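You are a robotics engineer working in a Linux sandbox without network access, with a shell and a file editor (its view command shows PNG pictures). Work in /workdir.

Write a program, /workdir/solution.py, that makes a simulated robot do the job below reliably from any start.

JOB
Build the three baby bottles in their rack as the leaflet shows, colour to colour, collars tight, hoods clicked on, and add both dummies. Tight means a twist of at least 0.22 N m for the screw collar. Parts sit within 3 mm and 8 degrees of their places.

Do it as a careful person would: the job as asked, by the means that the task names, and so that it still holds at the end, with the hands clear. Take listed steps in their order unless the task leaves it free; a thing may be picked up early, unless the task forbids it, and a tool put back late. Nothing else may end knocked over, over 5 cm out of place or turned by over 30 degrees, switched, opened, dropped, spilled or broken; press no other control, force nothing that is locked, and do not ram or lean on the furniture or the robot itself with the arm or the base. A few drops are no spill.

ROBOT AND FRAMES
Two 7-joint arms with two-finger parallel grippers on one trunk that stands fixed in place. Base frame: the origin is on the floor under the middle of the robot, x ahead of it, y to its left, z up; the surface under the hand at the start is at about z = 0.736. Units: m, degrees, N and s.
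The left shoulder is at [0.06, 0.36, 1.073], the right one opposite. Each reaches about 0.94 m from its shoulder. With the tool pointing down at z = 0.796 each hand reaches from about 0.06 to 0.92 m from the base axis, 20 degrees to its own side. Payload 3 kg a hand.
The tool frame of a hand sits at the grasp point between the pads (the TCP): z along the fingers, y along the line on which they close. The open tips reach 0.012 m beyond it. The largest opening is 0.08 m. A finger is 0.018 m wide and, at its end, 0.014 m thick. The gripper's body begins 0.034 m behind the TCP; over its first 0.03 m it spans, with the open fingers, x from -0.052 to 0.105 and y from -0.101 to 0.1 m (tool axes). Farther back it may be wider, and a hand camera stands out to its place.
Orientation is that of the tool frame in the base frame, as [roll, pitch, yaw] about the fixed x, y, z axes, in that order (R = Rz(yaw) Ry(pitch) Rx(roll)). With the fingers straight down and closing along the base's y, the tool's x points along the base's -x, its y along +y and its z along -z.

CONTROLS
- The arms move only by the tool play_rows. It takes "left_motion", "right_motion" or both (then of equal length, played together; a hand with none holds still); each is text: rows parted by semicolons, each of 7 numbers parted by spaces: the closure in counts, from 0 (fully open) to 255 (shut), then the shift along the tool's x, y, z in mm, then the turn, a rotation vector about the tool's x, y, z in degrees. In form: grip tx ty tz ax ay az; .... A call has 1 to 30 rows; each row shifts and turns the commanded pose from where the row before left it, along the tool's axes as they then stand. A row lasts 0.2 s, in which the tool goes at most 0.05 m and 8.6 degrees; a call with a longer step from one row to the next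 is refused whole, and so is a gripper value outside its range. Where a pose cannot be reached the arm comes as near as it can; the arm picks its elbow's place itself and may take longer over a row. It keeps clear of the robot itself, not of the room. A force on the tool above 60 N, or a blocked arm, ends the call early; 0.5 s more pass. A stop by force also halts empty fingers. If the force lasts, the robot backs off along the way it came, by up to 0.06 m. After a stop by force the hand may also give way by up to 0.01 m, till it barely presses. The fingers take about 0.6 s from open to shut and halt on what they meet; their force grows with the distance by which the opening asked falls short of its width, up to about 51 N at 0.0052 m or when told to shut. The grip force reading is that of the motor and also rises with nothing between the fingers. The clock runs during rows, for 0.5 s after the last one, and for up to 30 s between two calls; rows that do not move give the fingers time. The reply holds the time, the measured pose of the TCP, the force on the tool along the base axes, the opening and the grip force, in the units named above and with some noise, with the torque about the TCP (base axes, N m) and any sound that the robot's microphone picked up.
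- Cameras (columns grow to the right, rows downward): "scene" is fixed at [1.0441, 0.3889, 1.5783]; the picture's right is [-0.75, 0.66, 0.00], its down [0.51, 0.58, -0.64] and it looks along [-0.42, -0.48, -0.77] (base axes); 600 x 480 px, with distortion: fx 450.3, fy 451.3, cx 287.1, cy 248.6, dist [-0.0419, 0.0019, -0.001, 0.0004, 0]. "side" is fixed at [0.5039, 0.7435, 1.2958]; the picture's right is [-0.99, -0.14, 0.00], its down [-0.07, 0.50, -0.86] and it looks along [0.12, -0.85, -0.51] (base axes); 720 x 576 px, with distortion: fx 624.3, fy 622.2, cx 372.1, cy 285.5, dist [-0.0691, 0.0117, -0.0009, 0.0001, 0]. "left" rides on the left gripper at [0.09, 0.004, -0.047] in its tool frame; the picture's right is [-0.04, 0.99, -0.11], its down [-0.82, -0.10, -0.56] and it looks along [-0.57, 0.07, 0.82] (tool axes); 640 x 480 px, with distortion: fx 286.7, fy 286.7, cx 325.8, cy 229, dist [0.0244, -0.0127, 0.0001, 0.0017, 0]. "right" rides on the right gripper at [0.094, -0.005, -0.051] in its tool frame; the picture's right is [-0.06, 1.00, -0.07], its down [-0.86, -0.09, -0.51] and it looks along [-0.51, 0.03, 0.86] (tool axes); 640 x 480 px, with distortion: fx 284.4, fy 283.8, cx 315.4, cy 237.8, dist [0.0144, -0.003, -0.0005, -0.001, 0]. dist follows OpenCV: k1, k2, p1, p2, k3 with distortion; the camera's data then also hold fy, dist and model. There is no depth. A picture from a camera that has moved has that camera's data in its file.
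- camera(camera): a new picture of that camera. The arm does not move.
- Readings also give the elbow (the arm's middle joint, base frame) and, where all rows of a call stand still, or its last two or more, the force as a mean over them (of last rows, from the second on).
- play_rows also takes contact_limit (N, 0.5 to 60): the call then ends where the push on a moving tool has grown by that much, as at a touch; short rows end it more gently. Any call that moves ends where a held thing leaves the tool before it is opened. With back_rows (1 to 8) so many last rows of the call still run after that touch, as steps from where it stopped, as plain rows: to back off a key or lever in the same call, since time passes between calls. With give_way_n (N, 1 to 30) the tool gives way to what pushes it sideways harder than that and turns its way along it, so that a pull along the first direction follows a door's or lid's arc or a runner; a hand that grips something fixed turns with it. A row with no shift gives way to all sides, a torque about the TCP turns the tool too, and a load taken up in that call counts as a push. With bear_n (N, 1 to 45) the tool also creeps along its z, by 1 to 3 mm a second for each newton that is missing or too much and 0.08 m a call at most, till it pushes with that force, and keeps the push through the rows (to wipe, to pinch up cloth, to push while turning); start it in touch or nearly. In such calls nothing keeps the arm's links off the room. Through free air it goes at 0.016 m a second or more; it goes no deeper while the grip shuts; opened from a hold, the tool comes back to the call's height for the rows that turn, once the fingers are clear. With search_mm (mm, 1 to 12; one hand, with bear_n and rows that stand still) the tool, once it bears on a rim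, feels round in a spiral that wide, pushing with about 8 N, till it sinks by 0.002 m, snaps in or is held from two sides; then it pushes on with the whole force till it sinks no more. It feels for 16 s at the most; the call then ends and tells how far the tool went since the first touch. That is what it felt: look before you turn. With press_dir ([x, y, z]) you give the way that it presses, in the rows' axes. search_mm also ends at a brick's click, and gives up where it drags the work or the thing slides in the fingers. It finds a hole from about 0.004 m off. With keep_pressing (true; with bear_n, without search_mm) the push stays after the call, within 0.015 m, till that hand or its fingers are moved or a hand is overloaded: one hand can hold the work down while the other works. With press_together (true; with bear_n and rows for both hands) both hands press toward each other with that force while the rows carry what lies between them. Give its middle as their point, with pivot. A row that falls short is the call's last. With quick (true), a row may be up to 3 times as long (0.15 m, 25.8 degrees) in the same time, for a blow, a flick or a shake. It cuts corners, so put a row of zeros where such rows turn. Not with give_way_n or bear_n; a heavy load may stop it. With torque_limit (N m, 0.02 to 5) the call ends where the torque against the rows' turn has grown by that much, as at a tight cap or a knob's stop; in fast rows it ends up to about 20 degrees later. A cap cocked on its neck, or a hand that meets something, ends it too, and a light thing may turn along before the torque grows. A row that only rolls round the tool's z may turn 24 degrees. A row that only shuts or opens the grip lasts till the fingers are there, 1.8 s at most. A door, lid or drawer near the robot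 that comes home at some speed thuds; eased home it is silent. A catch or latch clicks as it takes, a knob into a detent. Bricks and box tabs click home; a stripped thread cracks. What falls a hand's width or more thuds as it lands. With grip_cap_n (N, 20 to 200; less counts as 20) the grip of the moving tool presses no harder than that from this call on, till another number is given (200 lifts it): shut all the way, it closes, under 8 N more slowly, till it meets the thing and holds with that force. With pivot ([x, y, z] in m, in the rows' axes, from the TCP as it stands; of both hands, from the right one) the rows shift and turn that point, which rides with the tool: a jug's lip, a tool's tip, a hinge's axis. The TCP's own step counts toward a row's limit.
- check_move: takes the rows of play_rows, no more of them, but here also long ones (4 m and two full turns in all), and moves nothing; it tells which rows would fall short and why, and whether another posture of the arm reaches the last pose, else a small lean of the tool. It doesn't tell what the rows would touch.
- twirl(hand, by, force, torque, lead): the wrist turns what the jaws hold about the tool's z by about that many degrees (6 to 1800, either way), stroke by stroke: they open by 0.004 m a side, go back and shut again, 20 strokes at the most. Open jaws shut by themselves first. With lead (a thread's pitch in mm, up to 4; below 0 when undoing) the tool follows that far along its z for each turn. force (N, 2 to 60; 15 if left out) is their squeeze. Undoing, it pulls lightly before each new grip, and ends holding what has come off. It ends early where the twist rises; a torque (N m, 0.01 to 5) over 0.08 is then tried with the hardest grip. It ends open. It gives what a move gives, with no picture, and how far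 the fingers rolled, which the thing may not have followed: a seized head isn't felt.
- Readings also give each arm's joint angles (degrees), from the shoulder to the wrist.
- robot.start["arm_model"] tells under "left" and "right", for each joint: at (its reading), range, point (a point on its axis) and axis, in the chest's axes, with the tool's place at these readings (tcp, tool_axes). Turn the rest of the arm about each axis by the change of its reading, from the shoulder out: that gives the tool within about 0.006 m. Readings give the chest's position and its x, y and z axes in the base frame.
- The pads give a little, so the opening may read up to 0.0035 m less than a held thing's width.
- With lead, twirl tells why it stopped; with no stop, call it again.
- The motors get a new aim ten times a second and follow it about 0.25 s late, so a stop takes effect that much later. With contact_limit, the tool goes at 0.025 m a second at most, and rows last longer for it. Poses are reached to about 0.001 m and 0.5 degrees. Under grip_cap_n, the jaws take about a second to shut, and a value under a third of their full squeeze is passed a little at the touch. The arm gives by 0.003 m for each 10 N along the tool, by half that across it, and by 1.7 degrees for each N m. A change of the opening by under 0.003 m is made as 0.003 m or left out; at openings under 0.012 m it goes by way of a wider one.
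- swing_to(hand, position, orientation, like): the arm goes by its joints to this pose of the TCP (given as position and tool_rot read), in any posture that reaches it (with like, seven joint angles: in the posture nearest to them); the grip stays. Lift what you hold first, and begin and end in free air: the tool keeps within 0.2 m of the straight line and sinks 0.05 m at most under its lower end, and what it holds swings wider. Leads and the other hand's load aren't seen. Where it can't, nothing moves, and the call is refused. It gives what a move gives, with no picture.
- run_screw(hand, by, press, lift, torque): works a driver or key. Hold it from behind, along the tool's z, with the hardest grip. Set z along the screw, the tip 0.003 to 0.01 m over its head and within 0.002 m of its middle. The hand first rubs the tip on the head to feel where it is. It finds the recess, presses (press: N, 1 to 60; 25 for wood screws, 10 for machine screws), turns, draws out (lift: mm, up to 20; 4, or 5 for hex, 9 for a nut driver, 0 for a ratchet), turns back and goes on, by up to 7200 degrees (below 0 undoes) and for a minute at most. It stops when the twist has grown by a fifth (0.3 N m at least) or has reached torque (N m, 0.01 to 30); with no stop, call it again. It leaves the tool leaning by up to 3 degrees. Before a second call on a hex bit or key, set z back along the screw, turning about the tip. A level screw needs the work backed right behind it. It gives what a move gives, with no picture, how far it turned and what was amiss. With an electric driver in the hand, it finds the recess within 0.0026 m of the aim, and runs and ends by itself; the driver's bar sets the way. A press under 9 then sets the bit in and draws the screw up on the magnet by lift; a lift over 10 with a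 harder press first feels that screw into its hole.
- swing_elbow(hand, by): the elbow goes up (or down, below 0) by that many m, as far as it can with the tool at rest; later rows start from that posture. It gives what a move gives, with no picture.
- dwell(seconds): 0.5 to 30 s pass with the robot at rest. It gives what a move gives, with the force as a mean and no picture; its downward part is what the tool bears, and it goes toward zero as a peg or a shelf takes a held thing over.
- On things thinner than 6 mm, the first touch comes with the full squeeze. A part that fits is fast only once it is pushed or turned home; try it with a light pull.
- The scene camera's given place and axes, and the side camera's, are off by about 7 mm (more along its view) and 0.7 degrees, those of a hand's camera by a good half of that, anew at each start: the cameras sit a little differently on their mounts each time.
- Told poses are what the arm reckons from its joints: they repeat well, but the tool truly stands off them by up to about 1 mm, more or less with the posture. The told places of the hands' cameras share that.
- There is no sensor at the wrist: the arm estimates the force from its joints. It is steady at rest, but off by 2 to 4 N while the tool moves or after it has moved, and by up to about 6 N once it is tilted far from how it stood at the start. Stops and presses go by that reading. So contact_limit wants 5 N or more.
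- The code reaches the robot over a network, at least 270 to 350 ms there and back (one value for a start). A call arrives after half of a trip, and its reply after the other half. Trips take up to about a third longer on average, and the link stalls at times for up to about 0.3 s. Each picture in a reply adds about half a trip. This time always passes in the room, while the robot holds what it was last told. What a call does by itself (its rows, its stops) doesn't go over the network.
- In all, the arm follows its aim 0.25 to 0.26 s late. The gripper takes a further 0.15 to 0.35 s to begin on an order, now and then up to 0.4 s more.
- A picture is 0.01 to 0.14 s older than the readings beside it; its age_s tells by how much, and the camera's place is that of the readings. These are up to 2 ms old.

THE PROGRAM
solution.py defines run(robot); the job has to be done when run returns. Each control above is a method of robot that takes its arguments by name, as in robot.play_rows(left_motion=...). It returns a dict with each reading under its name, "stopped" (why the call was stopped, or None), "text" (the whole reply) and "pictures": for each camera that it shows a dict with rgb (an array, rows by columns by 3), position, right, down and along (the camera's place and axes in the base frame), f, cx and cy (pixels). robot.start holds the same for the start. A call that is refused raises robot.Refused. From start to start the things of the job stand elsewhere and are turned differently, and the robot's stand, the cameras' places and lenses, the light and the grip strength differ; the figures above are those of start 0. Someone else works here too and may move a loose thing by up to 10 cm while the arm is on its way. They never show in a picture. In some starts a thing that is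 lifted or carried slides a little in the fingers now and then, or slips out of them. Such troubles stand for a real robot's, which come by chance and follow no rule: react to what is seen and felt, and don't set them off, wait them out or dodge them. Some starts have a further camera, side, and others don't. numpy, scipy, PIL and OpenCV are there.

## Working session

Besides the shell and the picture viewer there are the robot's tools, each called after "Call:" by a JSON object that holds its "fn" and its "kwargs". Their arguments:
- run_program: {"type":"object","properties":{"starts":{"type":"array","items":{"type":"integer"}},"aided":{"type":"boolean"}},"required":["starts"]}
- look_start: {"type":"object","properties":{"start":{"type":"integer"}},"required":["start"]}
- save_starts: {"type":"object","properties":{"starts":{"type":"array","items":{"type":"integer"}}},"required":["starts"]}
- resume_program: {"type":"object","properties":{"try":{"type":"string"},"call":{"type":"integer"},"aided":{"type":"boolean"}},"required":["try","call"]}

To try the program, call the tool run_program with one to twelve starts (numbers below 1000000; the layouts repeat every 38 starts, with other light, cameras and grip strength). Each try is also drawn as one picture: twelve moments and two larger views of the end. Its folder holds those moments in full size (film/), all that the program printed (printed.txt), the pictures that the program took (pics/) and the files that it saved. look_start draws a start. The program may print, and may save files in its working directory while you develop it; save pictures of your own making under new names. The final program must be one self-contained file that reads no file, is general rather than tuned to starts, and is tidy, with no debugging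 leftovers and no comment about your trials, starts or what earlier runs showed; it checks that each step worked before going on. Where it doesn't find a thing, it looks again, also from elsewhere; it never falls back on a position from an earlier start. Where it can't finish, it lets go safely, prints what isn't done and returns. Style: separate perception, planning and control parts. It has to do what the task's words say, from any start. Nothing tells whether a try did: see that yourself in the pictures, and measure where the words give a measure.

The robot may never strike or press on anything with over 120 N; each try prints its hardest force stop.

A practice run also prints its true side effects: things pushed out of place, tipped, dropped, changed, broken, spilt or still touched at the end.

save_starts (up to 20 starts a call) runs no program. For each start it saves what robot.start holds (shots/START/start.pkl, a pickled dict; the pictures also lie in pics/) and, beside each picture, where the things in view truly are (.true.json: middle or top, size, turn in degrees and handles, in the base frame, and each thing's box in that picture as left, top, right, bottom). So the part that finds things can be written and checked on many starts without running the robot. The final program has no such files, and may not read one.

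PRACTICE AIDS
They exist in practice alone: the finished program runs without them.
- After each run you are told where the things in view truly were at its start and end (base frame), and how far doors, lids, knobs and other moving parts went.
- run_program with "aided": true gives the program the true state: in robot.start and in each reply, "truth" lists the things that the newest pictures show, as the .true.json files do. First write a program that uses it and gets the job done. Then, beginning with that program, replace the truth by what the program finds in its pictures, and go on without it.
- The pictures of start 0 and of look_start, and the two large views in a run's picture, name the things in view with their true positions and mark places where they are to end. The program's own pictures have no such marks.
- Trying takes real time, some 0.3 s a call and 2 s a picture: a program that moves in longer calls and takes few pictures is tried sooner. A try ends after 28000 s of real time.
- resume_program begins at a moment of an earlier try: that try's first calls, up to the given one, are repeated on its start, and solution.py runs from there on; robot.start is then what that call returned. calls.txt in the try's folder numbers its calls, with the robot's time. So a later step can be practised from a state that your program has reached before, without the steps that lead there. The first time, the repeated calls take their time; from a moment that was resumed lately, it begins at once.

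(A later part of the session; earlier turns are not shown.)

```bash
cd /workdir; cat src/p3_hand.py; cat dev/ds.py dev/k5.py dev/ev.sh dev/build.py; ls runs | tail -30
```

```text
# ----------------------------------------------------------------------------------------------
# Control
# ----------------------------------------------------------------------------------------------

class Hand:
    def __init__(self, robot, side):
        self.robot, self.side, self.sign = robot, side, 1 if side == "left" else -1
        self.arm = Arm(robot.start, side)
        self.camera = Camera(self.picture(), self.arm.tool)
        self.load, self.width = None, 0  # the held part in the tool frame, and its width between the fingers
        self.closure, self.parked, self.heard = 0, False, ""
        self.tried = []  # the poses at which it has gone for a part without getting it
        self.read(robot.start)

    def read(self, reply):
        def reading(name):
            return np.array(reply[f"{self.side}_{name}"], float)

        attitude = Rotation.from_euler("xyz", reading("tool_rot"), degrees=True).as_matrix()
        self.pose, self.joints = frame(1000 * reading("position"), attitude), reading("joint angles")
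        self.gap, self.force, self.torque = 1000 * reading("finger_gap"), reading("force"), reading("ft_torque")
        self.heard += "".join(row for row in reply["text"].splitlines() if row.startswith("heard"))

    def call(self, control, **arguments):
        """Calls one of the robot's controls; tells whether it ran without a stop."""
        try:
            reply = control(**arguments)
        except self.robot.Refused as refusal:
            raise Setback(f"the robot refused a move: {refusal}") from refusal
        self.read(reply)
        return not (reply["stopped"] or "out of reach" in reply["text"])

    def picture(self):
        return self.robot.camera(camera=self.side)["pictures"][self.side]

    def look(self):
        return View(self.camera, self.picture(), self.gap)

    def play(self, steps, **options):
        rows = [" ".join([str(self.closure), *(f"{value:.3f}" for value in step)]) for step in steps]
        return all(self.call(self.robot.play_rows, **{f"{self.side}_motion": "; ".join(rows[first:first + 30])}, **options)
                   for first in range(0, len(rows), 30))

    def follow(self, waypoints, stride=48, **options):
        """Goes through the waypoints, more slowly where the way leads down."""
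        poses = [self.pose]
        for waypoint in waypoints:
            steep = unit(waypoint[:3, 3] - poses[-1][:3, 3])[2] < -0.7
            poses.extend(line(poses[-1], waypoint, min(stride, 20) if steep else stride, 8.4))
        return self.play(step_between(np.array(poses[:-1]), np.array(poses[1:])), **options)

    def off(self, pose):
        """How far the tool is from the pose; a degree counts as 1.5 mm."""
        return norm(step_between(self.pose, pose) * [1, 1, 1, 1.5, 1.5, 1.5])

    def check_load(self):
        if self.load:
            self.play(np.zeros((3, 6)))
            if self.gap < 3:
                self.load = None
                raise Setback("the part slipped out of the fingers")

    def reach(self, pose, within=0.9):
        """Goes straight to a pose nearby and corrects what is left over."""
        for _ in range(3):
            if self.off(pose) > within and not self.follow([pose], stride=10):
                self.check_load()
                raise Setback("the hand was stopped")
        if self.off(pose) > within + 2.5:
            raise Setback("the arm falls short")

    def feel_down(self, pose):
        """Goes gently down to the pose, or until it meets something; tells how far above the pose it ends."""
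        for limit in (7, 11):
            if self.follow([pose], stride=3, contact_limit=limit) or self.off(pose) < 3.5:
                break
            self.check_load()
            self.follow([shift(z=self.pose[2, 3] - pose[2, 3] + 2) @ pose])
        return self.pose[2, 3] - pose[2, 3]

    def raise_elbow(self):
        before = self.joints  # dev
        self.call(self.robot.swing_elbow, hand=self.side, by=0.3)
        note(" ELBOW", before, self.joints)  # dev

    def untangle(self):
        """Swings into the planned posture for the present pose; this takes free air all round."""
        self.call(self.robot.swing_to, hand=self.side, position=(self.pose[:3, 3] / 1000).tolist(),
                  orientation=Rotation.from_matrix(self.pose[:3, :3]).as_euler("xyz", degrees=True).tolist(),
                  like=self.arm.solve(self.pose[None])[0][0].tolist())

    def rise(self, height):
        if not self.follow([self.arm.drawn_in(shift(z=height) @ self.pose, least=-9)], stride=15):
            self.check_load()

    def set_opening(self, gap):
        self.closure = int(np.clip(round(255 * (1 - gap / 80)), 0, 255))

    def open(self, gap):
        self.set_opening(gap)
        self.load = None
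        self.play(np.zeros((1, 6)))

    def close(self, force):
        self.closure = 255
        if not self.play(np.zeros((1, 6)), grip_cap_n=force):
            self.play(np.zeros((3, 6)))

    def grips(self, part, width):
        return self.closure == 255 and max(3, SOFT.get(part.kind, 1) * width - 6) < self.gap < width + 3.5

    def bear(self, force, steps):
        """Plays the steps while pressing straight down with that force."""
        return self.play(steps, bear_n=force, press_dir=(-self.pose[2, :3]).round(3).tolist())


class Wrench:
    """Turns a collar by its narrow top. Pressed onto the rack, the bottle holds against the twist."""
    SIDE_PUSH = 12

    def __init__(self, hand, poses, collar, height):
        self.hand, self.home, self.sweep, self.collar, self.height = hand, poses[0], 10 * (len(poses) - 1), collar, height
        self.opening, self.pace = hand.gap, 20 if tilt_of(poses[0]) > 179 else 8
        self.idle = []  # what the twist reads with open fingers

    def turning(self, angle, pace):
        count = int(np.ceil(abs(angle) / pace))
        return np.tile(step_between(self.home, spun(self.home, self.collar.centre, -angle / count)), (count, 1))

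    def shifting(self, offset):
        return np.append(np.asarray(offset) @ self.hand.pose[:3, :3], np.zeros(3))

    def take_hold(self):
        for _ in range(3):
            self.hand.reach(shift(z=self.height) @ self.home, within=0.8)
            self.idle.append(self.hand.torque[2])
            self.hand.close(200)
            excess = self.hand.gap + 2 - CROWN_GRIPS["collar"][1] * self.collar.scale
            if abs(excess) < 3:
                return
            note(" REGRIP", excess)  # dev
            self.hand.open(self.opening)
            self.home = shift(z=1.7 * np.sign(excess)) @ self.home
        raise Setback("the fingers missed the collar")

    def let_go(self, angle):
        self.hand.open(self.opening)
        for steps in ([self.shifting([0, 0, 14])], self.turning(-angle, self.pace)):
            self.hand.play(steps)
            self.idle.append(self.hand.torque[2])

    def run_down(self, angle):
        for _ in range(int(np.ceil(angle / self.sweep))):
            self.take_hold()
            z = self.hand.pose[2, 3]  # dev
            self.hand.bear(18, [*np.zeros((4, 6)), *self.turning(self.sweep, self.pace)])
            note(" run", self.sweep, self.height, z - self.home[2, 3], self.hand.pose[2, 3] - self.home[2, 3], self.hand.gap / self.collar.scale, stack_truth(self.collar, self.hand))  # dev
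            self.height = max(0, self.height - THREAD_PITCH * self.sweep / 360)
            self.let_go(self.sweep)

    def twist(self, sideways, harder):
        """Turns on in small steps under a hard press, and tells the mean twist that this takes."""
        hand, twists, offset = self.hand, [], np.zeros(3)
        self.take_hold()
        start, rest = hand.pose[:3, 3], hand.force
        hand.bear(45, np.zeros((5, 6)))
        for _ in range(11):
            push = self.SIDE_PUSH - 3 * max(0, (hand.pose[:3, 3] - start) @ sideways - 3.5)
            lack = 0.3 * (hand.force - rest + push * sideways) * [1, 1, 0]
            if harder:
                hand.play(self.turning(4, 2) + self.shifting(lack + [0, 0, 0.3 * (hand.force[2] - 52)]) / 2)
            else:
                hand.bear(45, self.turning(4, 2) + self.shifting(lack) / 2)
            offset += lack
            twists.append(hand.torque[2])
        force, away = hand.force - rest, hand.pose[:3, 3] - start  # dev
        hand.bear(45, self.turning(4, 1) - self.shifting(offset) / 4)
        hand.bear(15, np.zeros((4, 6)))
        self.let_go(48)
        note(" twist", np.mean(twists[2:]) - np.mean(self.idle), np.int32(100 * np.array(twists)).tolist(), np.mean(self.idle), -force @ sideways, force[2], away @ sideways, away[2], stack_truth(self.collar, hand))  # dev
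        return np.mean(twists[2:]) - np.mean(self.idle)
import sys,pickle,glob,time
import numpy as np
np.set_printoptions(precision=2,suppress=True,linewidth=220)
src=''.join(open(f).read() for f in sorted(glob.glob('/workdir/src/p*.py'))); open('/workdir/dev/cur.py','w').write(src+open('/workdir/dev/devtail.py').read())
from cur import *
import cur
del print
def load(d):
    st,L,Q=pickle.load(open(d+'/log.pkl','rb'))
    cams={s:Camera(st['pictures'][s],Arm(st,s).tool) for s in('left','right')}; V=[]; T={}
    for side,tag,pic,tr in [(s,'start',st['pictures'][s],st['truth']) for s in cams]+L:
        v=View(cams[side],pic,80); v.tag=tag; v.side=side; v.pic=pic; V.append(v)
        for t in tr: T[(t['name'],tuple(np.round(np.array(t['centre'])*1000)))]=t
    out=[]
    for t in T.values():
        t=dict(t,kind=t['name'].split()[1],c=1000*np.array(t['centre']))
        if all(norm(t['c']-o['c'])>5 for o in out): out.append(t)
    return st,cams,V,out
DIRS=sorted(glob.glob('/workdir/runs/01[56]_start*'))
def draw(v,bodies,z=1,col=(255,0,0),crop=None):
    im=cv2.resize(np.uint8(v.pic['rgb'] if hasattr(v,'pic') else v.image),None,fx=z,fy=z,interpolation=cv2.INTER_CUBIC)
    for b in bodies:
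        X=apply(b.placing,b.shape.outline(b.local(v.eye))[0]); X=X[v.shows(X,[o for o in bodies if o is not b])]
        for p in v.project(X): cv2.circle(im,tuple(((p+.5)*z*16-8).astype(int)),8,col,-1,cv2.LINE_AA,4)
    if crop is not None:
        c=(v.project(crop[0][None])[0]+.5)*z; im=cv2.getRectSubPix(im,(crop[1],crop[2]),(float(c[0]),float(c[1])))
    return im
def sheet(ims,cols,out='/workdir/pics/m.png'):
    ims=list(ims)
    while len(ims)%cols: ims.append(ims[0]*0)
    cv2.imwrite(out,np.vstack([np.hstack(ims[i:i+cols]) for i in range(0,len(ims),cols)])[...,::-1])
def loadcal(d):
    st,cams,V,T=load(d); p,k,C=pickle.load(open(d+'/cal.pkl','rb'))
    for s,c in cams.items(): c.mount,c.gains,c.chromas=C[s]; c.chromas[:TABLE]=CHROMAS[:TABLE]
    for v in V: v.develop()
    return 500*(st['left_position'][1]+st['right_position'][1]),cams,V,T,Body('rack',p,k)

class Run:
    """Perception calls of a recorded try: .calls = [(name, t, blob, truth)], .args(i) rebuilds scene and views."""
    def __init__(s,d):
        s.d=d=d if '/' in d else glob.glob('/workdir/runs/'+d)[0]
        s.st,s.rec=pickle.load(open(d+'/rec.pkl','rb')); s.calls,C=pickle.load(open(d+'/sights.pkl','rb')); s.cams={}; s.V={}
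        for k,v in C.items(): s.cams[k]=c=Camera.__new__(Camera); vars(c).update(v); c.chromas[:TABLE]=CHROMAS[:TABLE]
        s.files=sorted([f for f in glob.glob(d+'/pics/*.png') if '/000_' not in f],key=lambda f:int(f.split('/')[-1].split('_')[0])); s.shots=[r for n,k,r in s.rec if n=='camera']
    def view(s,key):
        if key not in s.V:
            i,side,gap=key; pic=dict(s.shots[i]['pictures'][side],rgb=cv2.imread(s.files[i])[...,::-1].copy())
            if len(s.V)>30: s.V.clear()
            v=s.V[key]=View(s.cams[side],pic,gap); v.pic=pic; v.key=key; v.file=s.files[i]
        return s.V[key]
    def args(s,i):
        memo={}
        def b(x):
            if isinstance(x,dict) and '@' in x:
                if x['@']=='View': return s.view(x['key'])
                if id(x) not in memo:
                    c=getattr(cur,x['@']); memo[id(x)]=o=c.__new__(c); vars(o).update({k:b(v) for k,v in x.items() if k!='@'})
                return memo[id(x)]
            if isinstance(x,dict): return {k:b(v) for k,v in x.items()}
            if isinstance(x,(list,tuple)): return type(x)(b(y) for y in x)
            return x
        r=b(pickle.loads(s.calls[i][2])); vars(r[0][0]).setdefault('refuted',[]); return r
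    def find(s,name,t): return min((i for i,c in enumerate(s.calls) if c[0]==name),key=lambda i:abs(s.calls[i][1]-t-.5))
    def redo(s,i):
        a,k=s.args(i); return getattr(Scene,s.calls[i][0])(*a,**k)
def plan_view(sc,z=.6):
    im=np.full((int(900*z),int(1700*z),3),255,np.uint8); f=lambda p:(int((sc.middle+850-p[1])*z),int((1150-p[0])*z))
    for p in sc.free_spots: cv2.circle(im,f(p),1,(200,255,200),-1)
    for p in sc.walls: cv2.circle(im,f(p),2,(0,0,0),-1)
    for b in sc.bodies():
        for p in b.points: cv2.circle(im,f(p),0,(150,150,150) if b.colour==ANY else (0,0,255),-1)
    for b in sc.loose: cv2.putText(im,b.name,f(b.centre),0,.4,(255,0,0))
    return im
from ds import *
from t5 import FH
cur._S['echo']=1
R=Run('026_start19')
for t in (1182,1305,1564): R.redo(R.find('track',t))
R=Run('026_start17'); i=R.find('update',1296); (sc,views),k=R.args(i); cur._S['truth']=R.calls[i][3]; sc.update(views)
H=[FH(R.st,s,R.cams[s]) for s in ('left','right')]; pl=Planner(sc,H)
for h in H: h.at(pl.home(h))
step=sc.steps[12]; P=sc.parts_for(step); print([(p.name,p.centre,tilt_of(p.pose)) for p in P])
p=pl.to_seat(P,step); print(p and (p.cost,p.hand.side,p.grip.lean,p.pick.cost,p.pick.opening))
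#!/bin/bash
# ev.sh RUN [t0 t1]: events of a try, or all notes in a time span
if [ -n "$2" ]; then awk -v a=$2 -v b=$3 '$1>=a && $1<=b' /workdir/runs/$1/notes.txt | grep -v -E "ELBOW|out of reach.*row 1$" | cut -c1-150
else echo "== $1"; grep -E "PRINT|HANDOVER|RELAY|DRAG|DROP|DETOUR|NO HOME|REGRIP|stopped|REFUSED| found " /workdir/runs/$1/notes.txt | awk '!(/ found / && (t=="" || $1==t) && / 0.00 /) {print} / found / && t=="" {t=$1}' | sed -E 's/PRINT Setback with (the )?/! /; s/ at the / /; s/ ring//; s/stopped in row/stop/; s/; the commanded.*//' | cut -c1-120; fi
import glob,sys,re
src=''.join(open(f).read() for f in sorted(glob.glob('/workdir/src/p*.py')))
if len(sys.argv)>1 and sys.argv[1]=='final': src=''.join(l for l in src.splitlines(True) if not l.rstrip().endswith('# dev'))
else: src+=open('/workdir/dev/devtail.py').read()+''.join(open(f).read() for f in sys.argv[1:])
compile(src,'solution.py','exec'); open('/workdir/solution.py','w').write(src); print(len(src.splitlines()),'lines')
024_start7
024_start8
024_start9
025_start3
025_start5
025_start9
026_start12
026_start14
026_start16
026_start17
026_start18
026_start19
027_start17
028_start17
029_start21
029_start23
029_start24
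029_start26
029_start27
029_start28
029_start29
029_start31
029_start33
029_start34
029_start36
029_start37
030_start33
031_start26
032_start26
033_start33
```

```bash
cd /workdir; cat src/p1c_find.py; dev/ev.sh 029_start28
```

```text
def best_views(views, point, others=(), count=5):
    showing = [view for view in views if view.shows(point[None], others)[0]]
    return sorted(showing, key=lambda view: norm(view.eye - point))[:count]


def find_leaflet(chart, level):
    """The leaflet's two boards, from the gap that they leave in the bare table."""
    bare = chart.bare(level)
    beside = np.vstack([patch((5, 60), (215, 260)), patch((5, 60), (-260, -215))])
    foot = chart.best_place([(bare, patch((-30, -5), (-200, 200))), (bare, beside),
                             (-2 * bare, patch((5, 60), (-210, 210)))], range(-50, 51, 2), level)

    def build(values):
        return Body("leaflet", foot @ shift(*values[:2]) @ turn("z", values[2]) @ turn("y", -LEAFLET_LEAN), 1 + values[3])

    front = fit(build, [10, 10, 3, 0.08], chart.views, (20, 20, 12, 8, 4, 2))
    ridge = frame(apply(front.placing, [[305, 0, 0]])[0])
    return [front, front.moved(ridge @ turn("z", 180) @ np.linalg.inv(ridge))]


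def find_strip(chart, level, scale):
    bare = chart.bare(level)
    pose = chart.best_place([(bare, border(140 * scale, 29 * scale)), (-bare, scale * patch((-137, 137), (-26, 26)))],
                            range(0, 180, 3), level)
    views = best_views(chart.views, pose[:3, 3])
    return max((refine(Body("strip", pose @ turn("z", yaw), scale), [5, 5, 0, 0, 0, 2], views, (4, 3, 2, 1))
                for yaw in (0, 180)), key=lambda strip: edge_match(strip, views))


def centred(part, tilt, azimuth, point):
    """The tilted part with the middle of its coloured portion at the point."""
    part = replace(part, pose=turn("z", azimuth) @ turn("y", tilt))
    return part.moved(frame(point - part.points[np.isin(part.shape.paints, (OWN, PALE, part.colour))].mean(0)))


def resting(body, level):
    return body.moved(shift(z=level - body.points[:, 2].min()))


def attitudes(tilts, spacing):
    return [(tilt, azimuth) for tilt in tilts for azimuth in evenly(0, 360, spacing / (np.sin(np.radians(tilt)) + 1e-3))]


def best_pose(part, point, level, stance, views, others):
    """The likeness and pose of the part if it stands, lies or leans at the point."""
    if stance == "leans":
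        guesses = [centred(part, *attitude, point) for attitude in attitudes(range(0, 181, 20), 20)]
        distance, lifts = 14, range(-15, 16, 5)
    else:
        tilts = [0] if stance == "stands" else FALLEN_TILTS[part.kind]
        guesses = [resting(centred(part, *attitude, point), level) for attitude in attitudes(tilts, 14)]
        distance, lifts = 28 if part.kind == "bottle" else 18, (0, PLATE)
    ranked = sorted((slid(guess, distance, lifts, views, others) for guess in guesses), key=lambda entry: -entry[0])
    bodies = [ranked[0][1]]
    for score, guess in ranked[:3 + 3 * (stance == "leans")]:
        if score > max(0.1, 0.7 * ranked[0][0]):
            free = stance == "leans" or is_fallen(guess)
            bodies.append(refine(guess, [5, 5, 2 + 3 * free, *3 * [12 * free]], views, (3, 3, 2, 1)[not free:], others))
    return max(((likeness(body, views, others) * min(1, 2.2 * exposure(body, views, others)), body) for body in bodies),
               key=lambda entry: entry[0])


def cocked(part, pivot, tilts, distance, lifts, views, others=()):
    """The likeliest few poses of a part that has tipped about the pivot and slid a little."""
    guesses = [part.moved(frame(pivot, rotation(part.pose[:3, :3] @ revolve(tilt, 0, np.radians(azimuth)))) @ frame(-pivot))
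               for tilt, azimuth in attitudes(tilts, tilts[0])]
    ranked = sorted((slid(guess, distance, lifts, views, others) for guess in guesses), key=lambda entry: -entry[0])
    yield from (body for _, body in ranked[:3])


def likeliest(options, views, others=()):
    """The best score and body among the options (doubt, bodies); the later ones count only while none is plain to see."""
    best = 0, None
    for doubt, bodies in options:
        for body in bodies if best[0] < 0.45 else ():
            best = max(best, (likeness(body, views, others) - doubt, body), key=lambda entry: entry[0])
    return best


def is_fallen(body):
    return bool(5 < tilt_of(body.pose) < 175)


def gap_between(body, point):
    """How far the point lies outside the body."""
    ways = body.local(point) - body.shape.points
    nearest = norm(ways).argmin()
    return norm(ways[nearest]) * (unit(ways[nearest]) @ body.shape.normals[nearest] > -0.7)


def is_possible(body, level, views, others):
    """Whether the body rests on the table or on one of the others, and is not just a portion of one."""
    if any(gap_between(other, body.centre) < 4 for other in others if other.colour == body.colour or other.kind == "bottle"):
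        return False
    points = body.points
    if points[:, 2].min() < level + 5:
        return points[:, 2].min() > level - 8
    bearers = [other for other in others if any(gap_between(other, point) < 8 for point in points[::5])]
    return bool(bearers) and all(covers(body, other, views, others) for other in bearers if other.kind == "bottle")


def levelled(body):
    """The same turned part, spun about its axis until its y axis is level, and plumb if it nearly is."""
    axis, tilt = body.pose[:3, 2], tilt_of(body.pose)
    azimuth, tilt = (np.degrees(np.arctan2(axis[1], axis[0])), tilt) if is_fallen(body) else (0, 180 * (tilt > 90))
    turned = replace(body, pose=turn("z", azimuth) @ turn("y", tilt))
    return turned.moved(frame(body.centre - turned.centre))


def unexplained(peaks, colour, others, ceiling):
    """The blobs of that colour which belong to none of the others and don't float; those that stand alone come first."""
    ranked = []
    for strength, point in peaks:
        gaps = {other: gap_between(other, point) for other in others}
        near = [other for other in others if gaps[other] < 11 and other.kind not in ("strip", "rack")]
        borne = point[2] < ceiling or any(gaps[other] < 50 for other in others if other.kind != "leaflet")
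        if borne and not any(other.colour in (colour, ANY) or other.kind == "bottle" and gaps[other] < 4 for other in near):
            ranked.append((strength * (0.6 if near else 1), point))
    return [point for _, point in sorted(ranked, key=lambda entry: -entry[0])]


def find_parts(wanted, chart, level, known, refuted=(), least=CONVINCING):
    """Those of the wanted parts that the chart's views show, beside the known things."""
    wanted, found, matches = list(wanted), [], []
    leaflet = [body for body in known if body.kind == "leaflet"]
    peaks = {colour: [peak for peak in blobs if len(best_views(chart.views, peak[1], leaflet)) > 1][:60]
             for colour, blobs in chart.peaks(level, {part.colour for part in wanted}).items()}
    for stance, count, doubt, needed in (("stands", 20, 0, 0.42), ("lies", 7, 0.03, 0.42), ("leans", 4, 0.08, least)):
        others = known + found
        for part in {part.name: part for part in wanted}.values():
            points = unexplained(peaks[part.colour], part.colour, others, level + part.shape.height + 25)
            for point in [point for point in points if stance == "leans" or point[2] < level + 90][:count]:
                views = best_views(chart.views, point, leaflet)
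                score, body = best_pose(part, point, level, stance, views, others)
                matches.append((score - doubt - 0.15 * sum(norm(body.centre - old.centre) < 15 for old in refuted), body, views))
        for score, body, views in sorted(matches, key=lambda match: -match[0]):
            same = [part for part in wanted if part.name == body.name]
            apart = all(norm(body.centre - other.centre) > 25 for other in found)
            if same and score > needed and apart and is_possible(body, level, views, known + found):
                wanted.remove(same[0])
                found.append(levelled(body))
                note("found", body.name, body.centre, tilt_of(body.pose), score, stance, true_off(body, np.eye(4)))  # dev
    return found


def find_walls(chart, level):
    """Points on the walls that may rise behind the table's far and left edges."""
    patches, _ = ndimage.label(ndimage.binary_opening(chart.bare(level) > 0.5, iterations=2))
    table = chart.cells[patches == np.bincount(patches[patches > 0]).argmax()]
    corners = cv2.convexHull(np.float32(table))[:, 0]
    return np.array([(*(start + share * (end - start)), level + height)
                     for start, end in zip(corners, np.roll(corners, -1, 0)) if unit(end - start) @ [-1, 1] > 0.3
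                     for share in evenly(0, 1, 30 / norm(end - start)) for height in range(15, 600, 30)])


@dataclass(eq=False)
class Step:
    """One part to add: its place on the rack and the steps that it rests on."""
    kind: str
    colour: int
    spot: tuple
    below: list
    label: str
    placed: bool = False
    done: bool = False


def leaflet_steps():
    steps = []
    for kind in ("bottle", "vent", "teat", "collar", "hood"):
        for colour, spot in RINGS.items():
            steps.append(Step(kind, PAINTS.get(kind, colour), spot, [step for step in steps if step.spot == spot],
                              f"the {kind} at the {COLOUR_NAMES[colour]}ring"))
    return steps + [Step("dummy", PINK, spot, [], f"dummy {number}") for number, spot in enumerate(POSTS, 1)]


class Scene:
    """What is where, as far as the pictures have shown it."""

    def __init__(self, middle):
        self.middle, self.level = middle, TABLE_LEVEL
        self.steps, self.rack, self.leaflet, self.strip, self.loose = leaflet_steps(), None, [], None, []
        self.walls, self.free_spots = np.zeros((0, 3)), np.zeros((0, 2))
        self.refuted = []  # sightings that a close look did not bear out

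    def seat(self, step):
        """The step's part as it sits once it is in place."""
        height = THREAD_START if step.kind == "collar" and not step.done else SEAT_HEIGHTS[step.kind]
        place = apply(self.rack.placing, [(*step.spot[:2], height)])[0]
        return Body(step.kind, frame(place), self.rack.scale, step.colour)

    def built(self, but=()):
        return [self.seat(step) for step in self.steps if step.placed and step not in but]

    def bodies(self, but=()):
        bodies = [self.rack, self.strip, *self.leaflet, *self.loose]
        return [body for body in bodies if body and body not in but] + self.built(but)

    def parts_for(self, step):
        return [part for part in self.loose if (part.kind, part.colour) == (step.kind, step.colour)]

    def foreseen(self, step, offset=(0, 0, 0)):
        """The scene when that step is due, without the loose parts and with the rack slid by the offset."""
        scene = copy.copy(self)
        scene.steps, scene.loose, scene.rack = leaflet_steps(), [], self.rack.moved(frame(offset))
        for earlier in scene.steps[:self.steps.index(step)]:
            earlier.placed = earlier.done = True
        return scene

    def missing(self):
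        parts = [self.seat(step) for step in self.steps if not step.placed]
        for body in self.loose:
            parts.remove(next(part for part in parts if part.name == body.name))
        return parts

    def chart(self, views):
        return Chart(views, (660, self.middle + 40), (480, 740))

    def find_rack(self, views):
        """Balances the cameras' colours and finds the rack and the leaflet; tells whether the rack is there."""
        cameras = list(dict.fromkeys(view.camera for view in views))
        table = patch((450, 900), (-400, 450))[::3] + [0, self.middle, self.level]
        for camera in cameras:
            shades = np.vstack([view.colours(table[view.shows(table)]) for view in views if view.camera is camera])
            camera.balance(np.median(shades[shades.min(1) >= np.percentile(shades.min(1), 88)], 0), shades)
        for view in views:
            view.develop()
        chart = self.chart(views)
        rack = calibrate(spot_rack(chart, self.level), views, cameras)
        note("rack", rack.centre, rack.scale, likeness(rack, best_views(views, rack.centre)))  # dev
        if likeness(rack, best_views(views, rack.centre)) < CONVINCING:
            return False
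        self.rack, self.level = rack, rack.pose[2, 3]
        self.leaflet, self.walls = find_leaflet(chart, self.level), find_walls(chart, self.level)
        return True

    def take_stock(self, views):
        """Calibrates the cameras for good and finds all the other things."""
        self.rack = calibrate(self.rack, views, list(dict.fromkeys(view.camera for view in views)))
        self.level = self.rack.pose[2, 3]
        for view in views:
            view.develop()
        chart = self.chart(views)
        self.strip = find_strip(chart, self.level, self.rack.scale)
        inland = ndimage.binary_erosion(ndimage.binary_fill_holes(chart.bare(self.level) > 0.5), iterations=15)
        self.free_spots = chart.cells[::4, ::4][inland[::4, ::4]]
        self.loose = find_parts(self.missing(), chart, self.level, self.bodies())

    def update(self, views, least=CONVINCING):
        """Forgets what these views don't bear out, and seeks all that is missing in them."""
        chart = self.chart(views)
        if len(best_views(views, self.rack.centre)) > 1 and not self.track_rack(views):
            before = self.rack
            self.rack = replace(spot_rack(chart, self.level), scale=before.scale)
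            if not self.track_rack(views):
                self.rack = before
        for part in list(self.loose):
            showing = best_views(views, part.centre, self.bodies(but=[part]))
            if len(showing) > 1:
                self.track(part, showing)
        self.review(views)
        self.loose += find_parts(self.missing(), chart, self.level, self.bodies(), self.refuted, least)

    def review(self, views):
        """Checks the top part on each place in the rack, and whether a missing part has landed on its seat."""
        for step in self.steps[::-1]:
            seat = self.seat(step)
            on_top = all(lower.placed for lower in step.below) and not any(
                upper.placed for upper in self.steps if step in upper.below)
            showing = best_views(views, seat.at(seat.shape.height), self.bodies(but=[step, *step.below]))
            if on_top and len(showing) > 1 and (step.placed or seat.name in [part.name for part in self.missing()]):
                seen = self.sighting(step, showing)
                step.placed = self.is_seated(step, seen)
                step.done = step.placed and step.done
                if seen and not step.placed:
                    self.loose.append(seen)

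    def is_seated(self, step, seen):
        if not seen:
            return False
        offset = seen.centre - self.seat(step).centre
        low, high = (-3.5, 3.5) if step.done else {"collar": (-9, 4), "hood": (-3.5, 8)}.get(step.kind, (-3.5, 3.5))
        return bool(norm(offset[:2]) < 4 and low < offset[2] < high and tilt_of(seen.pose) < 7)

    def track_rack(self, views, held=()):
        """Follows the rack; it counts as pushed aside only if that is plain to see."""
        others = [*self.bodies(but=[self.rack]), *held]
        near = refine(self.rack, [1.5, 1.5, 1, 0, 0, 0.5], views, (2.5, 1.5, 0.7, 0.7), others)
        far = refine(self.rack, [8, 8, 1, 0, 0, 4], views, (8, 5, 3, 1.5, 0.7, 0.7), others)
        rack = far if likeness(far, views, others) > likeness(near, views, others) + 0.04 else near
        note(" rack", step_between(self.rack.pose, rack.pose)[[0, 1, 2, 5]], likeness(rack, views, others), "far" * (rack is far))  # dev
        if likeness(rack, views, others) < CONVINCING:
            return False
        self.rack = rack
        return True

    def track(self, part, views):
        """The loose part as these views show it; if they don't, it is forgotten."""
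        self.loose.remove(part)
        others, swing = self.bodies(), 8 * is_fallen(part)
        seen = refine(part, [5, 5, 1, swing, swing, swing], views, (4, 2, 1, 0.5), others)
        note(" track", part.name, seen.centre - part.centre, tilt_of(seen.pose), likeness(seen, views, others))  # dev
        if likeness(seen, views, others) < CONVINCING:
            return None
        self.loose.append(levelled(seen))
        return self.loose[-1]

    def held(self, part, view):
        """The part as it lies between the fingers, or None; it counts as shifted only if that is plain to see."""
        pads = frame(apply(view.tool, [[0, 0, 6]])[0], part.pose[:3, :3])

        def fitted(spread, sags, swings, reaches=(4, 2.5, 1.5, 0.8, 0.4)):
            for sag, swing in itertools.product(sags, swings):
                guess = part.moved(pads @ turn("y", swing) @ np.linalg.inv(pads) @ shift(z=-sag))
                yield refine(guess, spread, [view], reaches, about=pads)

        sags = (0, 5, 11, -5, 20)
        best, seen = likeliest([(0, fitted([0.1, 2, 1, 0.3, 0.1, 0], [0], [0], (2.5, 1.5, 0.8, 0.4))),
                                (0.05, fitted([0.1, 2, 4, 0.3, 0.1, 0], sags, [0])),
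                                (0.12, fitted([4, 2, 4, 3, 12, 0], sags, (0, -15, 15)))], [view])
        note(" held", part.name, *((seen.centre - part.centre) @ view.tool[:3, :3], np.degrees(seen.pose[:3, 2] - part.pose[:3, 2]) @ view.tool[:3, :2], best, true_off(seen, view.tool))) if seen else None  # dev
        return seen if best > 0.18 else None

    def offered(self, part, views):
        """The part that one hand holds out to the other, as the giver and the taker see it."""
        guesses = cocked(part, apply(views[0].tool, [[0, 0, 6]])[0], (6, 12, 18, 25), 4, range(-4, 5, 2), views)
        _, seen = likeliest([(0, [part]), (0.03, (refine(guess, [2, 2, 2, 4, 4, 4], views, (3, 2, 1, 0.5))
                                                  for guess in itertools.chain([part], guesses)))], views)
        note(" offered", seen.centre - part.centre, np.degrees(seen.pose[:3, 2] - part.pose[:3, 2]), likeness(seen, views), true_off(seen, np.eye(4))) if seen else None  # dev
        return seen or part

    def clings(self, part, view, play):
        """Whether the part has gone along with one of the fingers, which have each opened by the play."""
        guesses = [part.moved(frame(side * play * view.tool[:3, 1])) for side in (0, -1, 1)]
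        _, seen = likeliest([(0, [refine(guess, [2, 2, 2, 4, 4, 0], [view], (3, 2, 1, 0.5)) for guess in guesses])], [view])
        note(" clings", (seen.centre - part.centre) @ view.tool[:3, 1], play, likeness(seen, [view]), true_off(part, view.tool)) if seen else None  # dev
        return bool(seen) and abs((seen.centre - part.centre) @ view.tool[:3, 1]) > 0.7 * play

    def aim(self, step, view, held=()):
        """Where the step's part belongs, going by the rack and by the part that it fits on; else None."""
        if not self.track_rack([view], held):
            return None
        seat = self.seat(step)
        if not step.below:
            return seat
        guide = next(lower for lower in step.below if lower.kind == GUIDES[step.kind])
        expected, others = self.seat(guide), [*self.bodies(but=[guide]), *held]
        seen = refine(expected, [1, 1, 0, 0, 0, 0], [view], (2, 1, 0.5), others)
        note(" aim", guide.kind, (seen.centre - expected.centre) @ view.tool[:3, :3], likeness(seen, [view], others), edge_match(seen, [view], others), true_off(seen, view.tool))  # dev
        return seat.moved(frame(seen.centre - expected.centre)) if edge_match(seen, [view], others) > 0.25 else seat

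    def sighting(self, step, views):
        """The step's part as it is seen on or near its seat, or None."""
        seat, others = self.seat(step), self.bodies(but=[step])

        def fitted(guesses):
            return (refine(guess, [3, 3, 3, 6, 6, 0], views, (3, 2, 1, 0.5), others) for guess in guesses)

        score, seen = likeliest([(0, fitted([seat])), (0.04, fitted(seat.moved(shift(z=rise)) for rise in (6, -6))),
                                 (0.1, fitted(cocked(seat, seat.centre, (13, 26, 42), 12, range(0, 31, 5), views, others)))], views, others)
        note(" sight", seat.name, seen.centre - seat.centre, tilt_of(seen.pose), likeness(seen, views, others), true_off(seen, np.eye(4))) if seen else None  # dev
        if score < 0.19:
            return None
        beneath = step.below[-1:]
        others = self.bodies(but=[step, *beneath])
        return levelled(seen) if all(covers(seen, self.seat(lower), views, others) for lower in beneath) else None
== 029_start28
 586 ! collar green: the part is not where it was.
 600 found green collar [921.3 -114.5 748.9] 0.00 0.66 stands true[0.7 -0.5 0.1] t0
 600 DRAG green collar right [917.8 -115.1 774.5] [-25.0 43.3 0.0] 45.0
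 639 found green collar [899.5 120.4 750.8] 180.0 0.54 lies true[0.5 0.6 -0.8] t175
 654 found green collar [899.2 119.8 750.0] 180.0 0.34 leans true[0.8 1.2 -0.0] t175
 654 ! collar green: no hand gets at the part.
 694 ! collar green: no hand gets at the part.
 783 found green collar [899.8 120.7 748.9] 180.0 0.15 leans true[0.2 0.3 1.1] t175
 814 ! collar green: no hand gets at the part.
 909 ! collar green: the part is nowhere to be seen.
1400 ! collar green: the part is nowhere to be seen.
1510 ! collar green: the part is nowhere to be seen.
1630 ! collar green: the part is nowhere to be seen.
1763 ! collar green: the part is nowhere to be seen.
1876 ! collar green: the part is nowhere to be seen.
1934 PRINT Not done: the collar green; the hood at the green ring.
```

```bash
cd /workdir; dev/ev.sh 029_start28 560 660; python3 dev/q1.py 029_start28 598 625 | cut -c1-220; sed -n 1,140p src/p1a_shapes.py
```

```text
 571  twist 0.44 [48, 54, 56, 39, 48, 45, 56, 45, 45, 27, 33] 0.00 9.67 43.7 3.41 -0.30 b 84 rel 195 dz 53
 573 the collar at the green ring right 28.9 lean 20
 586  track green collar [-0.6 -0.6 0.0] 0.00 0.00
 586 PRINT Setback with the collar at the green ring: the part is not where it was.
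 600  track dummy [-0.4 -0.4 0.8] 0.00 0.57
 600  track blue hood [0.1 -0.1 0.5] 0.00 0.62
 600 found green collar [921.3 -114.5 748.9] 0.00 0.66 stands true[0.7 -0.5 0.1] t0
 600 DRAG green collar right [917.8 -115.1 774.5] [-25.0 43.3 0.0] 45.0
 614  track green collar [0.2 0.3 -0.4] 0.00 0.69
 621  touch [0.3 -0.3 -1.1] [0.8 0.8 0.5]
 626  dragged [0.1 1.6 -1.9] [2.0 -0.1 2.9]
 631    >> None heard: thud
 639  track dummy [0.3 -0.5 0.3] 0.00 0.56
 639  track blue hood [0.1 -0.0 0.2] 0.00 0.63
 639  track green collar [-0.2 -0.6 0.0] 0.00 0.00
 639 found green collar [899.5 120.4 750.8] 180.0 0.54 lies true[0.5 0.6 -0.8] t175
 654  track dummy [-0.4 0.5 -0.3] 0.00 0.65
 654 found green collar [899.2 119.8 750.0] 180.0 0.34 leans true[0.8 1.2 -0.0] t175
 654 PRINT Setback with the collar at the green ring: no hand gets at the part.
290 601 play 17 0 [117.2, 10.0, 30.0, 3.8, -25.9, 102.4] {} | [788.1, -162.3, 911.8] [-1.4, -0.9, 2.1] [-0.06, -0.14, -0.13] 80.0 0.2 
292 614 play 23 64 [-60.9, -100.0, 121.7, 21.3, 13.4, -153.0] {} | [917.7, -115.5, 834.0] [2.2, 1.7, 0.2] [-0.2, 0.27, -0.02] 60.0 0.1 
294 617 play 1 255 [0.0, 0.0, 0.0, 0.0, 0.0, 0.0] {} | [917.7, -115.5, 834.1] [2.1, 1.7, 0.0] [-0.2, 0.24, -0.03] 0.0 48.3 
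295 619 play 5 255 [-33.6, -0.4, 33.8, 0.2, 0.0, -0.1] {} | [917.7, -115.2, 786.3] [0.6, 0.2, 2.0] [-0.06, 0.3, -0.12] 0.0 48.8 
296 622 play 11 255 [-15.3, -0.1, 15.5, -0.1, 0.0, 0.2] {'conta': 7} | [918.1, -115.4, 773.4] [0.8, 0.8, 0.5] [-0.21, 0.17, -0.2] 0.0 48.9 stopped in row 11 (right hand): the forc


# ----------------------------------------------------------------------------------------------
# Shapes
# ----------------------------------------------------------------------------------------------

BLUE, GREEN, YELLOW, ORANGE, PINK, GREY, WHITE, TABLE, PALE, DARK, OWN, ANY = range(12)
COLOUR_NAMES = {BLUE: "blue ", GREEN: "green ", YELLOW: "yellow "}


def revolve(radial, axial, angles):
    return np.stack(np.broadcast_arrays(radial * np.cos(angles), radial * np.sin(angles), axial), -1)


def evenly(start, end, spacing, least=1):
    count = max(least, round(abs(end - start) / spacing))
    return start + (np.arange(count) + 0.5) * (end - start) / count


class Lathe:
    """A turned solid, given by corners (radius, height, paint up to the next corner)."""

    def __init__(self, corners, at=(0, 0, 0)):
        self.at, corners = np.array(at, float), np.array(corners, float)
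        self.starts, self.sides = corners[:-1, :2], np.diff(corners[:, :2], axis=0)
        normals = unit(self.sides[:, ::-1] * [1, -1])
        creases, skin, self.flanks = [], [], []
        for index, (start, side, normal) in enumerate(zip(self.starts, self.sides, normals)):
            if index:
                angles = evenly(0, 2 * np.pi, 2.5 / start[0], 12)
                creases.append(np.stack([self.at + revolve(*start, angles), revolve(1, 0, angles + np.pi / 2),
                                         revolve(*normals[index - 1], angles), revolve(*normal, angles)], 1))
            if abs(normal[0]) > 0.15:
                self.flanks += [(*(start + share * side), *normal) for share in evenly(0, 1, 2.5 / norm(side))]
            for share in evenly(0, 1, 5 / norm(side)):
                radius, height = start + share * side
                angles = evenly(0, 2 * np.pi, 5 / radius, 6)
                skin.append(np.column_stack([self.at + revolve(radius, height, angles), revolve(*normal, angles),
                                             np.full(len(angles), corners[index, 2])]))
        self.creases, self.skin, self.flanks = np.concatenate(creases), np.concatenate(skin), np.array(self.flanks)

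    def grazed(self, eye):
        """Points and tangents where the line of sight grazes the round flanks."""
        eye = eye - self.at
        radius, height, outward, upward = self.flanks.T
        cosine = (radius - upward * (eye[2] - height) / outward) / (norm(eye[:2]) + 1e-9)
        radius, height, outward, upward = self.flanks[abs(cosine) < 1].T
        angles = np.arctan2(eye[1], eye[0]) + np.outer([-1, 1], np.arccos(cosine[abs(cosine) < 1]))
        return np.stack([self.at + revolve(radius, height, angles), revolve(-upward, outward, angles)], 2).reshape(-1, 2, 3)

    def hides(self, points, eye):
        rays, points = unit(eye - points), points - self.at
        rise = np.where(abs(self.sides[:, 1]) < 0.01, 0.01, self.sides[:, 1])
        slope = self.sides[:, 0] / rise
        radius, growth = self.starts[:, 0] + slope * (points[:, 2:] - self.starts[:, 1]), slope * rays[:, 2:]
        square = (rays[:, :2] ** 2).sum(1, keepdims=True) - growth ** 2 + 1e-12
        linear = (points[:, :2] * rays[:, :2]).sum(1, keepdims=True) - radius * growth
        root = linear ** 2 - square * ((points[:, :2] ** 2).sum(1, keepdims=True) - radius ** 2)
        way = (np.multiply.outer([-1, 1], np.sqrt(abs(root))) - linear) / square
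        share = (points[:, 2:] + way * rays[:, 2:] - self.starts[:, 1]) / rise
        return ((root > 0) & (way > 0.5) & (abs(share - 0.5) <= 0.5)).any((0, 2))


class Block:
    """A cuboid, given by its spans along x, y and z."""

    def __init__(self, *spans, paint=ANY):
        self.spans, self.paint = np.sort(np.array(spans, float)), paint
        self.corners = combinations(*self.spans).T

    def grid(self, fixed, spacing):
        return combinations(*[[span[fixed[axis]]] if axis in fixed else evenly(*span, spacing)
                              for axis, span in enumerate(self.spans)]).T

    @cached_property
    def creases(self):
        axes = np.eye(3)
        return np.concatenate([
            np.stack(np.broadcast_arrays(self.grid({one: first, other: second}, 6), axes[3 - one - other],
                                         (2 * first - 1) * axes[one], (2 * second - 1) * axes[other]), 1)
            for one, other in ((0, 1), (0, 2), (1, 2)) for first in (0, 1) for second in (0, 1)])

    @cached_property
    def skin(self):
        return np.array([(*point, *((2 * end - 1) * np.eye(3)[axis]), self.paint)
                         for axis in range(3) for end in (0, 1) for point in self.grid({axis: end}, 12)])

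    def grazed(self, eye):
        return np.zeros((0, 2, 3))

    def hides(self, points, eye):
        ways = np.sort((self.spans - points[..., None]) / (unit(eye - points)[..., None] + 1e-12))
        enters, leaves = ways[..., 0].max(1), ways[..., 1].min(1)
        return (leaves > np.maximum(enters, 0.5)) & (enters < norm(eye - points))

    def distance(self, points):
        beyond = abs(points - self.spans.mean(1)) - np.diff(self.spans)[:, 0] / 2
        return norm(np.maximum(beyond, 0)) + np.minimum(beyond.max(-1), 0)


class Shape:
    def __init__(self, *solids):
        self.solids = solids
        self.creases = np.concatenate([solid.creases for solid in solids])
        self.sharp = (self.creases[:, 2] * self.creases[:, 3]).sum(1) < 0.82
        skin = np.concatenate([solid.skin for solid in solids])
        self.points, self.normals, self.paints = skin[:, :3], skin[:, 3:6], skin[:, 6].astype(int)
        self.height, self.radius = self.creases[:, 0, 2].max(), norm(self.creases[:, 0, :2]).max()

    def hides(self, points, eye):
        return np.any([solid.hides(points, eye) for solid in self.solids], 0)

    def outline(self, eye):
        """Pairs of points, 0.1 mm apart, along all the edges that the eye can see."""
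        facing = np.einsum("nkj,nj->nk", self.creases[:, 2:], eye - self.creases[:, 0]) > 0
        shown = np.where(self.sharp, facing.any(1), facing[:, 0] ^ facing[:, 1])
        edges = np.concatenate([self.creases[shown, :2]] + [solid.grazed(eye) for solid in self.solids])
        edges = edges[~self.hides(edges[:, 0], eye)]
        return np.stack([edges[:, 0], edges[:, 0] + 0.1 * edges[:, 1]])


def tube(outer, inner, height, paint, at):
    return Lathe([(outer + 0.5, 0, ANY), (outer, 0, paint), (outer, height, paint), (inner, height, ANY),
                  (inner, 0, ANY), (inner - 0.5, 0, ANY)], at)


PLATE = 6.3
RINGS = {BLUE: (-90, 21, PLATE), GREEN: (0, 21, PLATE), YELLOW: (90, 21, PLATE)}
POSTS = [(-45, -33, PLATE), (45, -33, PLATE)]
LEAFLET_LEAN = 62
SHAPES = {
    "bottle": Shape(Lathe([(0, 0, ANY), (25, 0, ANY), (25, 80, ANY), (23, 86.1, ANY), (17.7, 90.3, ANY),
                           (17.6, 104.5, ANY), (14.7, 104.5, ANY), (14.7, 90, ANY)]),
                    Lathe([(25, 49.2, ANY), (25.1, 49.2, OWN), (25.1, 75.9, ANY), (25, 75.9, ANY)])),
    "vent": Shape(Lathe([(0, 0, ANY), (4.7, 0, PALE), (4.8, 39, PALE), (13.8, 39, PALE), (13.9, 44.5, ANY),
                         (16.9, 44.7, ANY), (16.9, 47.9, PALE), (6.3, 47.9, PALE), (6.4, 58.3, ANY),
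                         (5, 60.2, PALE), (0, 60.4, ANY)])),
    "teat": Shape(Lathe([(0, 9, ANY), (7.8, 9, ANY), (7.8, 0, ORANGE), (17.3, 0, ANY), (17.3, 1.8, ORANGE),
                         (12.6, 1.8, ORANGE), (12.6, 10.4, ORANGE), (10.5, 17.1, ORANGE), (5.2, 24.1, ORANGE),
                         (5.9, 31, ORANGE), (4.2, 36.3, ORANGE), (0, 36.8, ANY)])),
```

```bash
cd /workdir; python3 dev/q1.py 029_start28 622 640 | cut -c1-220; sed -n 140,226p src/p1a_shapes.py; ls runs/029_start28 runs/029_start28/film; cat dev/t5.py | head -40
```

```text
297 626 play 19 255 [-14.4, -47.3, -10.2, -0.2, -0.3, 0.3] {'conta': 25} | [892.9, -70.2, 772.6] [2.0, -0.1, 2.9] [0.01, 0.16, -0.07] 0.0 47.6 
298 628 play 5 255 [42.3, -0.2, -42.6, 0.0, 0.0, 0.0] {} | [893.2, -71.2, 830.4] [1.4, 2.4, -0.2] [-0.25, 0.17, -0.27] 0.0 48.0 
299 631 play 5 0 [11.2, 1.6, -143.0, 5.2, -24.3, -9.6] {} | [813.8, -88.0, 960.0] [0.5, 0.4, -0.4] [-0.12, 0.01, -0.05] 79.8 0.1 
301 634 play 6 0 [12.3, -51.2, 4.8, -12.9, 0.1, 37.6] {} | [821.6, -35.1, 960.5] [-0.4, 0.2, -0.2] [-0.03, -0.09, -0.11] 79.8 0.0 
303 640 play 19 0 [89.3, 16.8, 34.3, 2.4, -19.3, 122.6] {} | [826.4, -146.5, 917.0] [0.4, 1.0, 2.7] [-0.25, 0.05, -0.13] 79.8 0.0 
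                         (5.9, 31, ORANGE), (4.2, 36.3, ORANGE), (0, 36.8, ANY)])),
    "collar": Shape(Lathe([(0, 0, DARK), (18, 0.1, ANY), (18, 0, OWN), (22.4, 0, OWN), (22.4, 16.5, OWN),
                           (19.4, 17.3, OWN), (19.4, 24.1, OWN), (13.2, 24.1, ANY), (13.2, 24, DARK), (0, 24, ANY)])),
    "hood": Shape(Lathe([(0, 0, ANY), (21.2, 0.1, ANY), (21.2, 0, OWN), (22.4, 0, OWN), (22.4, 16.6, OWN),
                         (20.5, 30.1, OWN), (15, 37.3, OWN), (0, 37.3, ANY)])),
    "dummy": Shape(Lathe([(0, 0, ORANGE), (3.1, 0, ORANGE), (5.3, 2.1, ORANGE), (6.6, 6.9, ORANGE),
                          (4.4, 18.5, ORANGE), (5.8, 25.4, PINK), (19.3, 25.4, PINK), (20.5, 26.9, PINK),
                          (19.3, 27.8, PINK), (8.3, 29.5, PALE), (8.3, 39.2, PALE), (6.6, 42.4, PALE),
                          (0, 42.4, ANY)])),
    "rack": Shape(Block((-127.3, 127.3), (-60.4, 60.4), (2, PLATE), paint=WHITE),
                  *[tube(29.8, 25.7, 20.7, colour, at) for colour, at in RINGS.items()],
                  *[tube(10.9, 7.2, 28.2, ANY, at) for at in POSTS]),
    "strip": Shape(Block((-137.5, 137.5), (-27.6, 27.6), (0, 3.7)),
                   *[tube(8.7, 5.7, 40.5, ANY, (x, 0, 3.7)) for x in (-114, -57, 0)],
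                   *[tube(10.8, 7.1, 29, ANY, (x, 0, 3.7)) for x in (57, 114)]),
    "leaflet": Shape(Block((0, 305), (-216, 216), (-0.5, 0), paint=WHITE)),
}
PAINTS = {"vent": GREY, "teat": ORANGE, "dummy": PINK}
SEAT_HEIGHTS = {"bottle": 6.8, "vent": 67, "teat": 115.7, "collar": 100.3, "hood": 119, "dummy": 9.8}
THREAD_START, THREAD_PITCH = 106.6, 4
SOFT = {"teat": 0.717, "hood": 0.94}  # what a grip leaves of their width, at least
BULGE = np.array([-0.27, 1, 0.1])  # how a squashed part's three sizes go with its width
GUIDES = {"vent": "bottle", "teat": "vent", "collar": "bottle", "hood": "collar"}  # what each part centres on
FALLEN_TILTS = {"bottle": (90, 180), "vent": (75, 132, 180), "teat": (110,), "collar": (90, 111, 180),
                "hood": (90, 113, 180), "dummy": (61, 131, 180)}


def hand_blocks(gap):
    """The finger tips, finger roots, palm, housing, camera and wrist in the tool frame."""
    fingers = [Block((-width, width), (side * gap / 2, side * (gap / 2 + thickness)), span)
               for width, thickness, span in ((9, 14, (-10, 12)), (11, 27, (-34, -10))) for side in (-1, 1)]
    return fingers + [Block((-20, 20), (-103, 103), (-60, -34)), Block((-25, 25), (-104, 104), (-100, -60)),
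                      Block((-33, 33), (-104, 104), (-145, -100)), Block((-53, -25), (-16, 16), (-84, -41)),
                      Block((25, 80), (-8, 8), (-90, -55)), Block((68, 112), (-24, 24), (-76, -31)),
                      Block((-46, 46), (-46, 46), (-260, -110))]


@dataclass(eq=False)
class Body:
    kind: str
    pose: np.ndarray
    scale: float = 1.0
    colour: int = ANY
    squash: float = 1.0  # what a grip leaves of its width along y

    @property
    def stretch(self):
        return self.scale * self.squash ** BULGE

    @property
    def shape(self):
        return SHAPES[self.kind]

    @property
    def name(self):
        return COLOUR_NAMES.get(self.colour, "") + self.kind

    @property
    def placing(self):
        return self.pose * [*self.stretch, 1]

    @property
    def centre(self):
        return self.at(self.shape.height / 2)

    @property
    def size(self):
        return self.scale * np.hypot(self.shape.radius, self.shape.height / 2)

    @property
    def points(self):
        return apply(self.placing, self.shape.points)

    def at(self, height):
        return self.pose[:3, 3] + self.scale * height * self.pose[:3, 2]

    def local(self, points):
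        return (points - self.pose[:3, 3]) @ self.pose[:3, :3] / self.stretch

    def hides(self, points, eye):
        hidden = norm(np.cross(unit(points - eye), self.centre - eye)) < self.size
        if hidden.any():
            hidden[hidden] = self.shape.hides(self.local(points[hidden]), self.local(eye))
        return hidden

    def moved(self, change):
        return replace(self, pose=change @ self.pose)
runs/029_start28:
calls.txt
film
film.png
notes.txt
pics
printed.txt
rec.pkl
sights.pkl
solution.py

runs/029_start28/film:
00_0s.png
01_58s.png
02_96s.png
03_194s.png
04_306s.png
05_474s.png
06_652s.png
07_903s.png
08_1118s.png
09_1384s.png
10_1624s.png
11_1935s.png
from ds import *
from multiprocessing import Pool
class FH:
    def __init__(s,st,side,cam):
        s.side=side; s.sign=1 if side=='left' else -1; s.arm=Arm(st,side); s.camera=cam; s.parked=True; s.load=None; s.gap=80; s.tried=[]
    def at(s,p): s.pose=p; s.joints=s.arm.solve(p[None])[0][0]
def one(d):
    st,cams,V,T=load(d); V=V[2:]; t0=time.time(); sc=Scene(500*(st['left_position'][1]+st['right_position'][1])); out=[d[-7:]]
    sc.find_rack([v for v in V if v.tag=='survey']); sc.take_stock(V); t1=time.time()
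    out+=['missing',[p.name for p in sc.missing()],[(p.name,round(tilt_of(p.pose))) for p in sc.loose if tilt_of(p.pose)>1],[(t['kind'],t['tilt']) for t in T if t['tilt']>2],'err %.1f'%max(min([norm(p.centre-t['c']) for p in sc.loose if p.kind==t['kind']]) for t in T if t['kind']!='rack' and t['tilt']<3)]
    H=[FH(st,s,cams[s]) for s in cams]; pickle.dump((sc,H),open(d+'/scene.pkl','wb')); pl=Planner(sc,H)
    for h in H: h.at(pl.home(h))
    for s in sc.steps:
        p=pl.transfer([p for p in sc.loose if p.name==sc.seat(s).name],s)
        if p:
            out.append('%s%s%d/%d'%(s.kind[0],p.hand.side[0].upper(),round(180-tilt_of(p.place)),p.cost))
            try:
                pl.route(p.hand,shift(z=HOVER)@p.pick,p.opening); p.hand.at(shift(z=HOVER)@p.pick); sc.loose.remove(p.part); p.hand.load=p.part.moved(np.linalg.inv(p.pick)); p.hand.gap=p.width
                pl.route(p.hand,shift(z=ENTRIES[s.kind]*p.part.scale+20)@p.place,p.width)
            except Setback: out.append('NOROUTE')
            p.hand.load=None; p.hand.at(pl.home(p.hand))
        else: out.append(s.kind+' NONE')
        s.placed=True
        if s.kind=='collar':
            h,P=pl.stroke(s,lambda l:top_grip(sc.seat(s),l)[0],55); out.append('(%s%d x%d)'%(h.side[0],round(180-tilt_of(P[0])),len(P)))
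        s.done=True
    return ' '.join(map(str,out))+' t %.0f %.0f'%(t1-t0,time.time()-t1)
if __name__=='__main__':
    for r in Pool(2).imap(one,DIRS): print(r)
```

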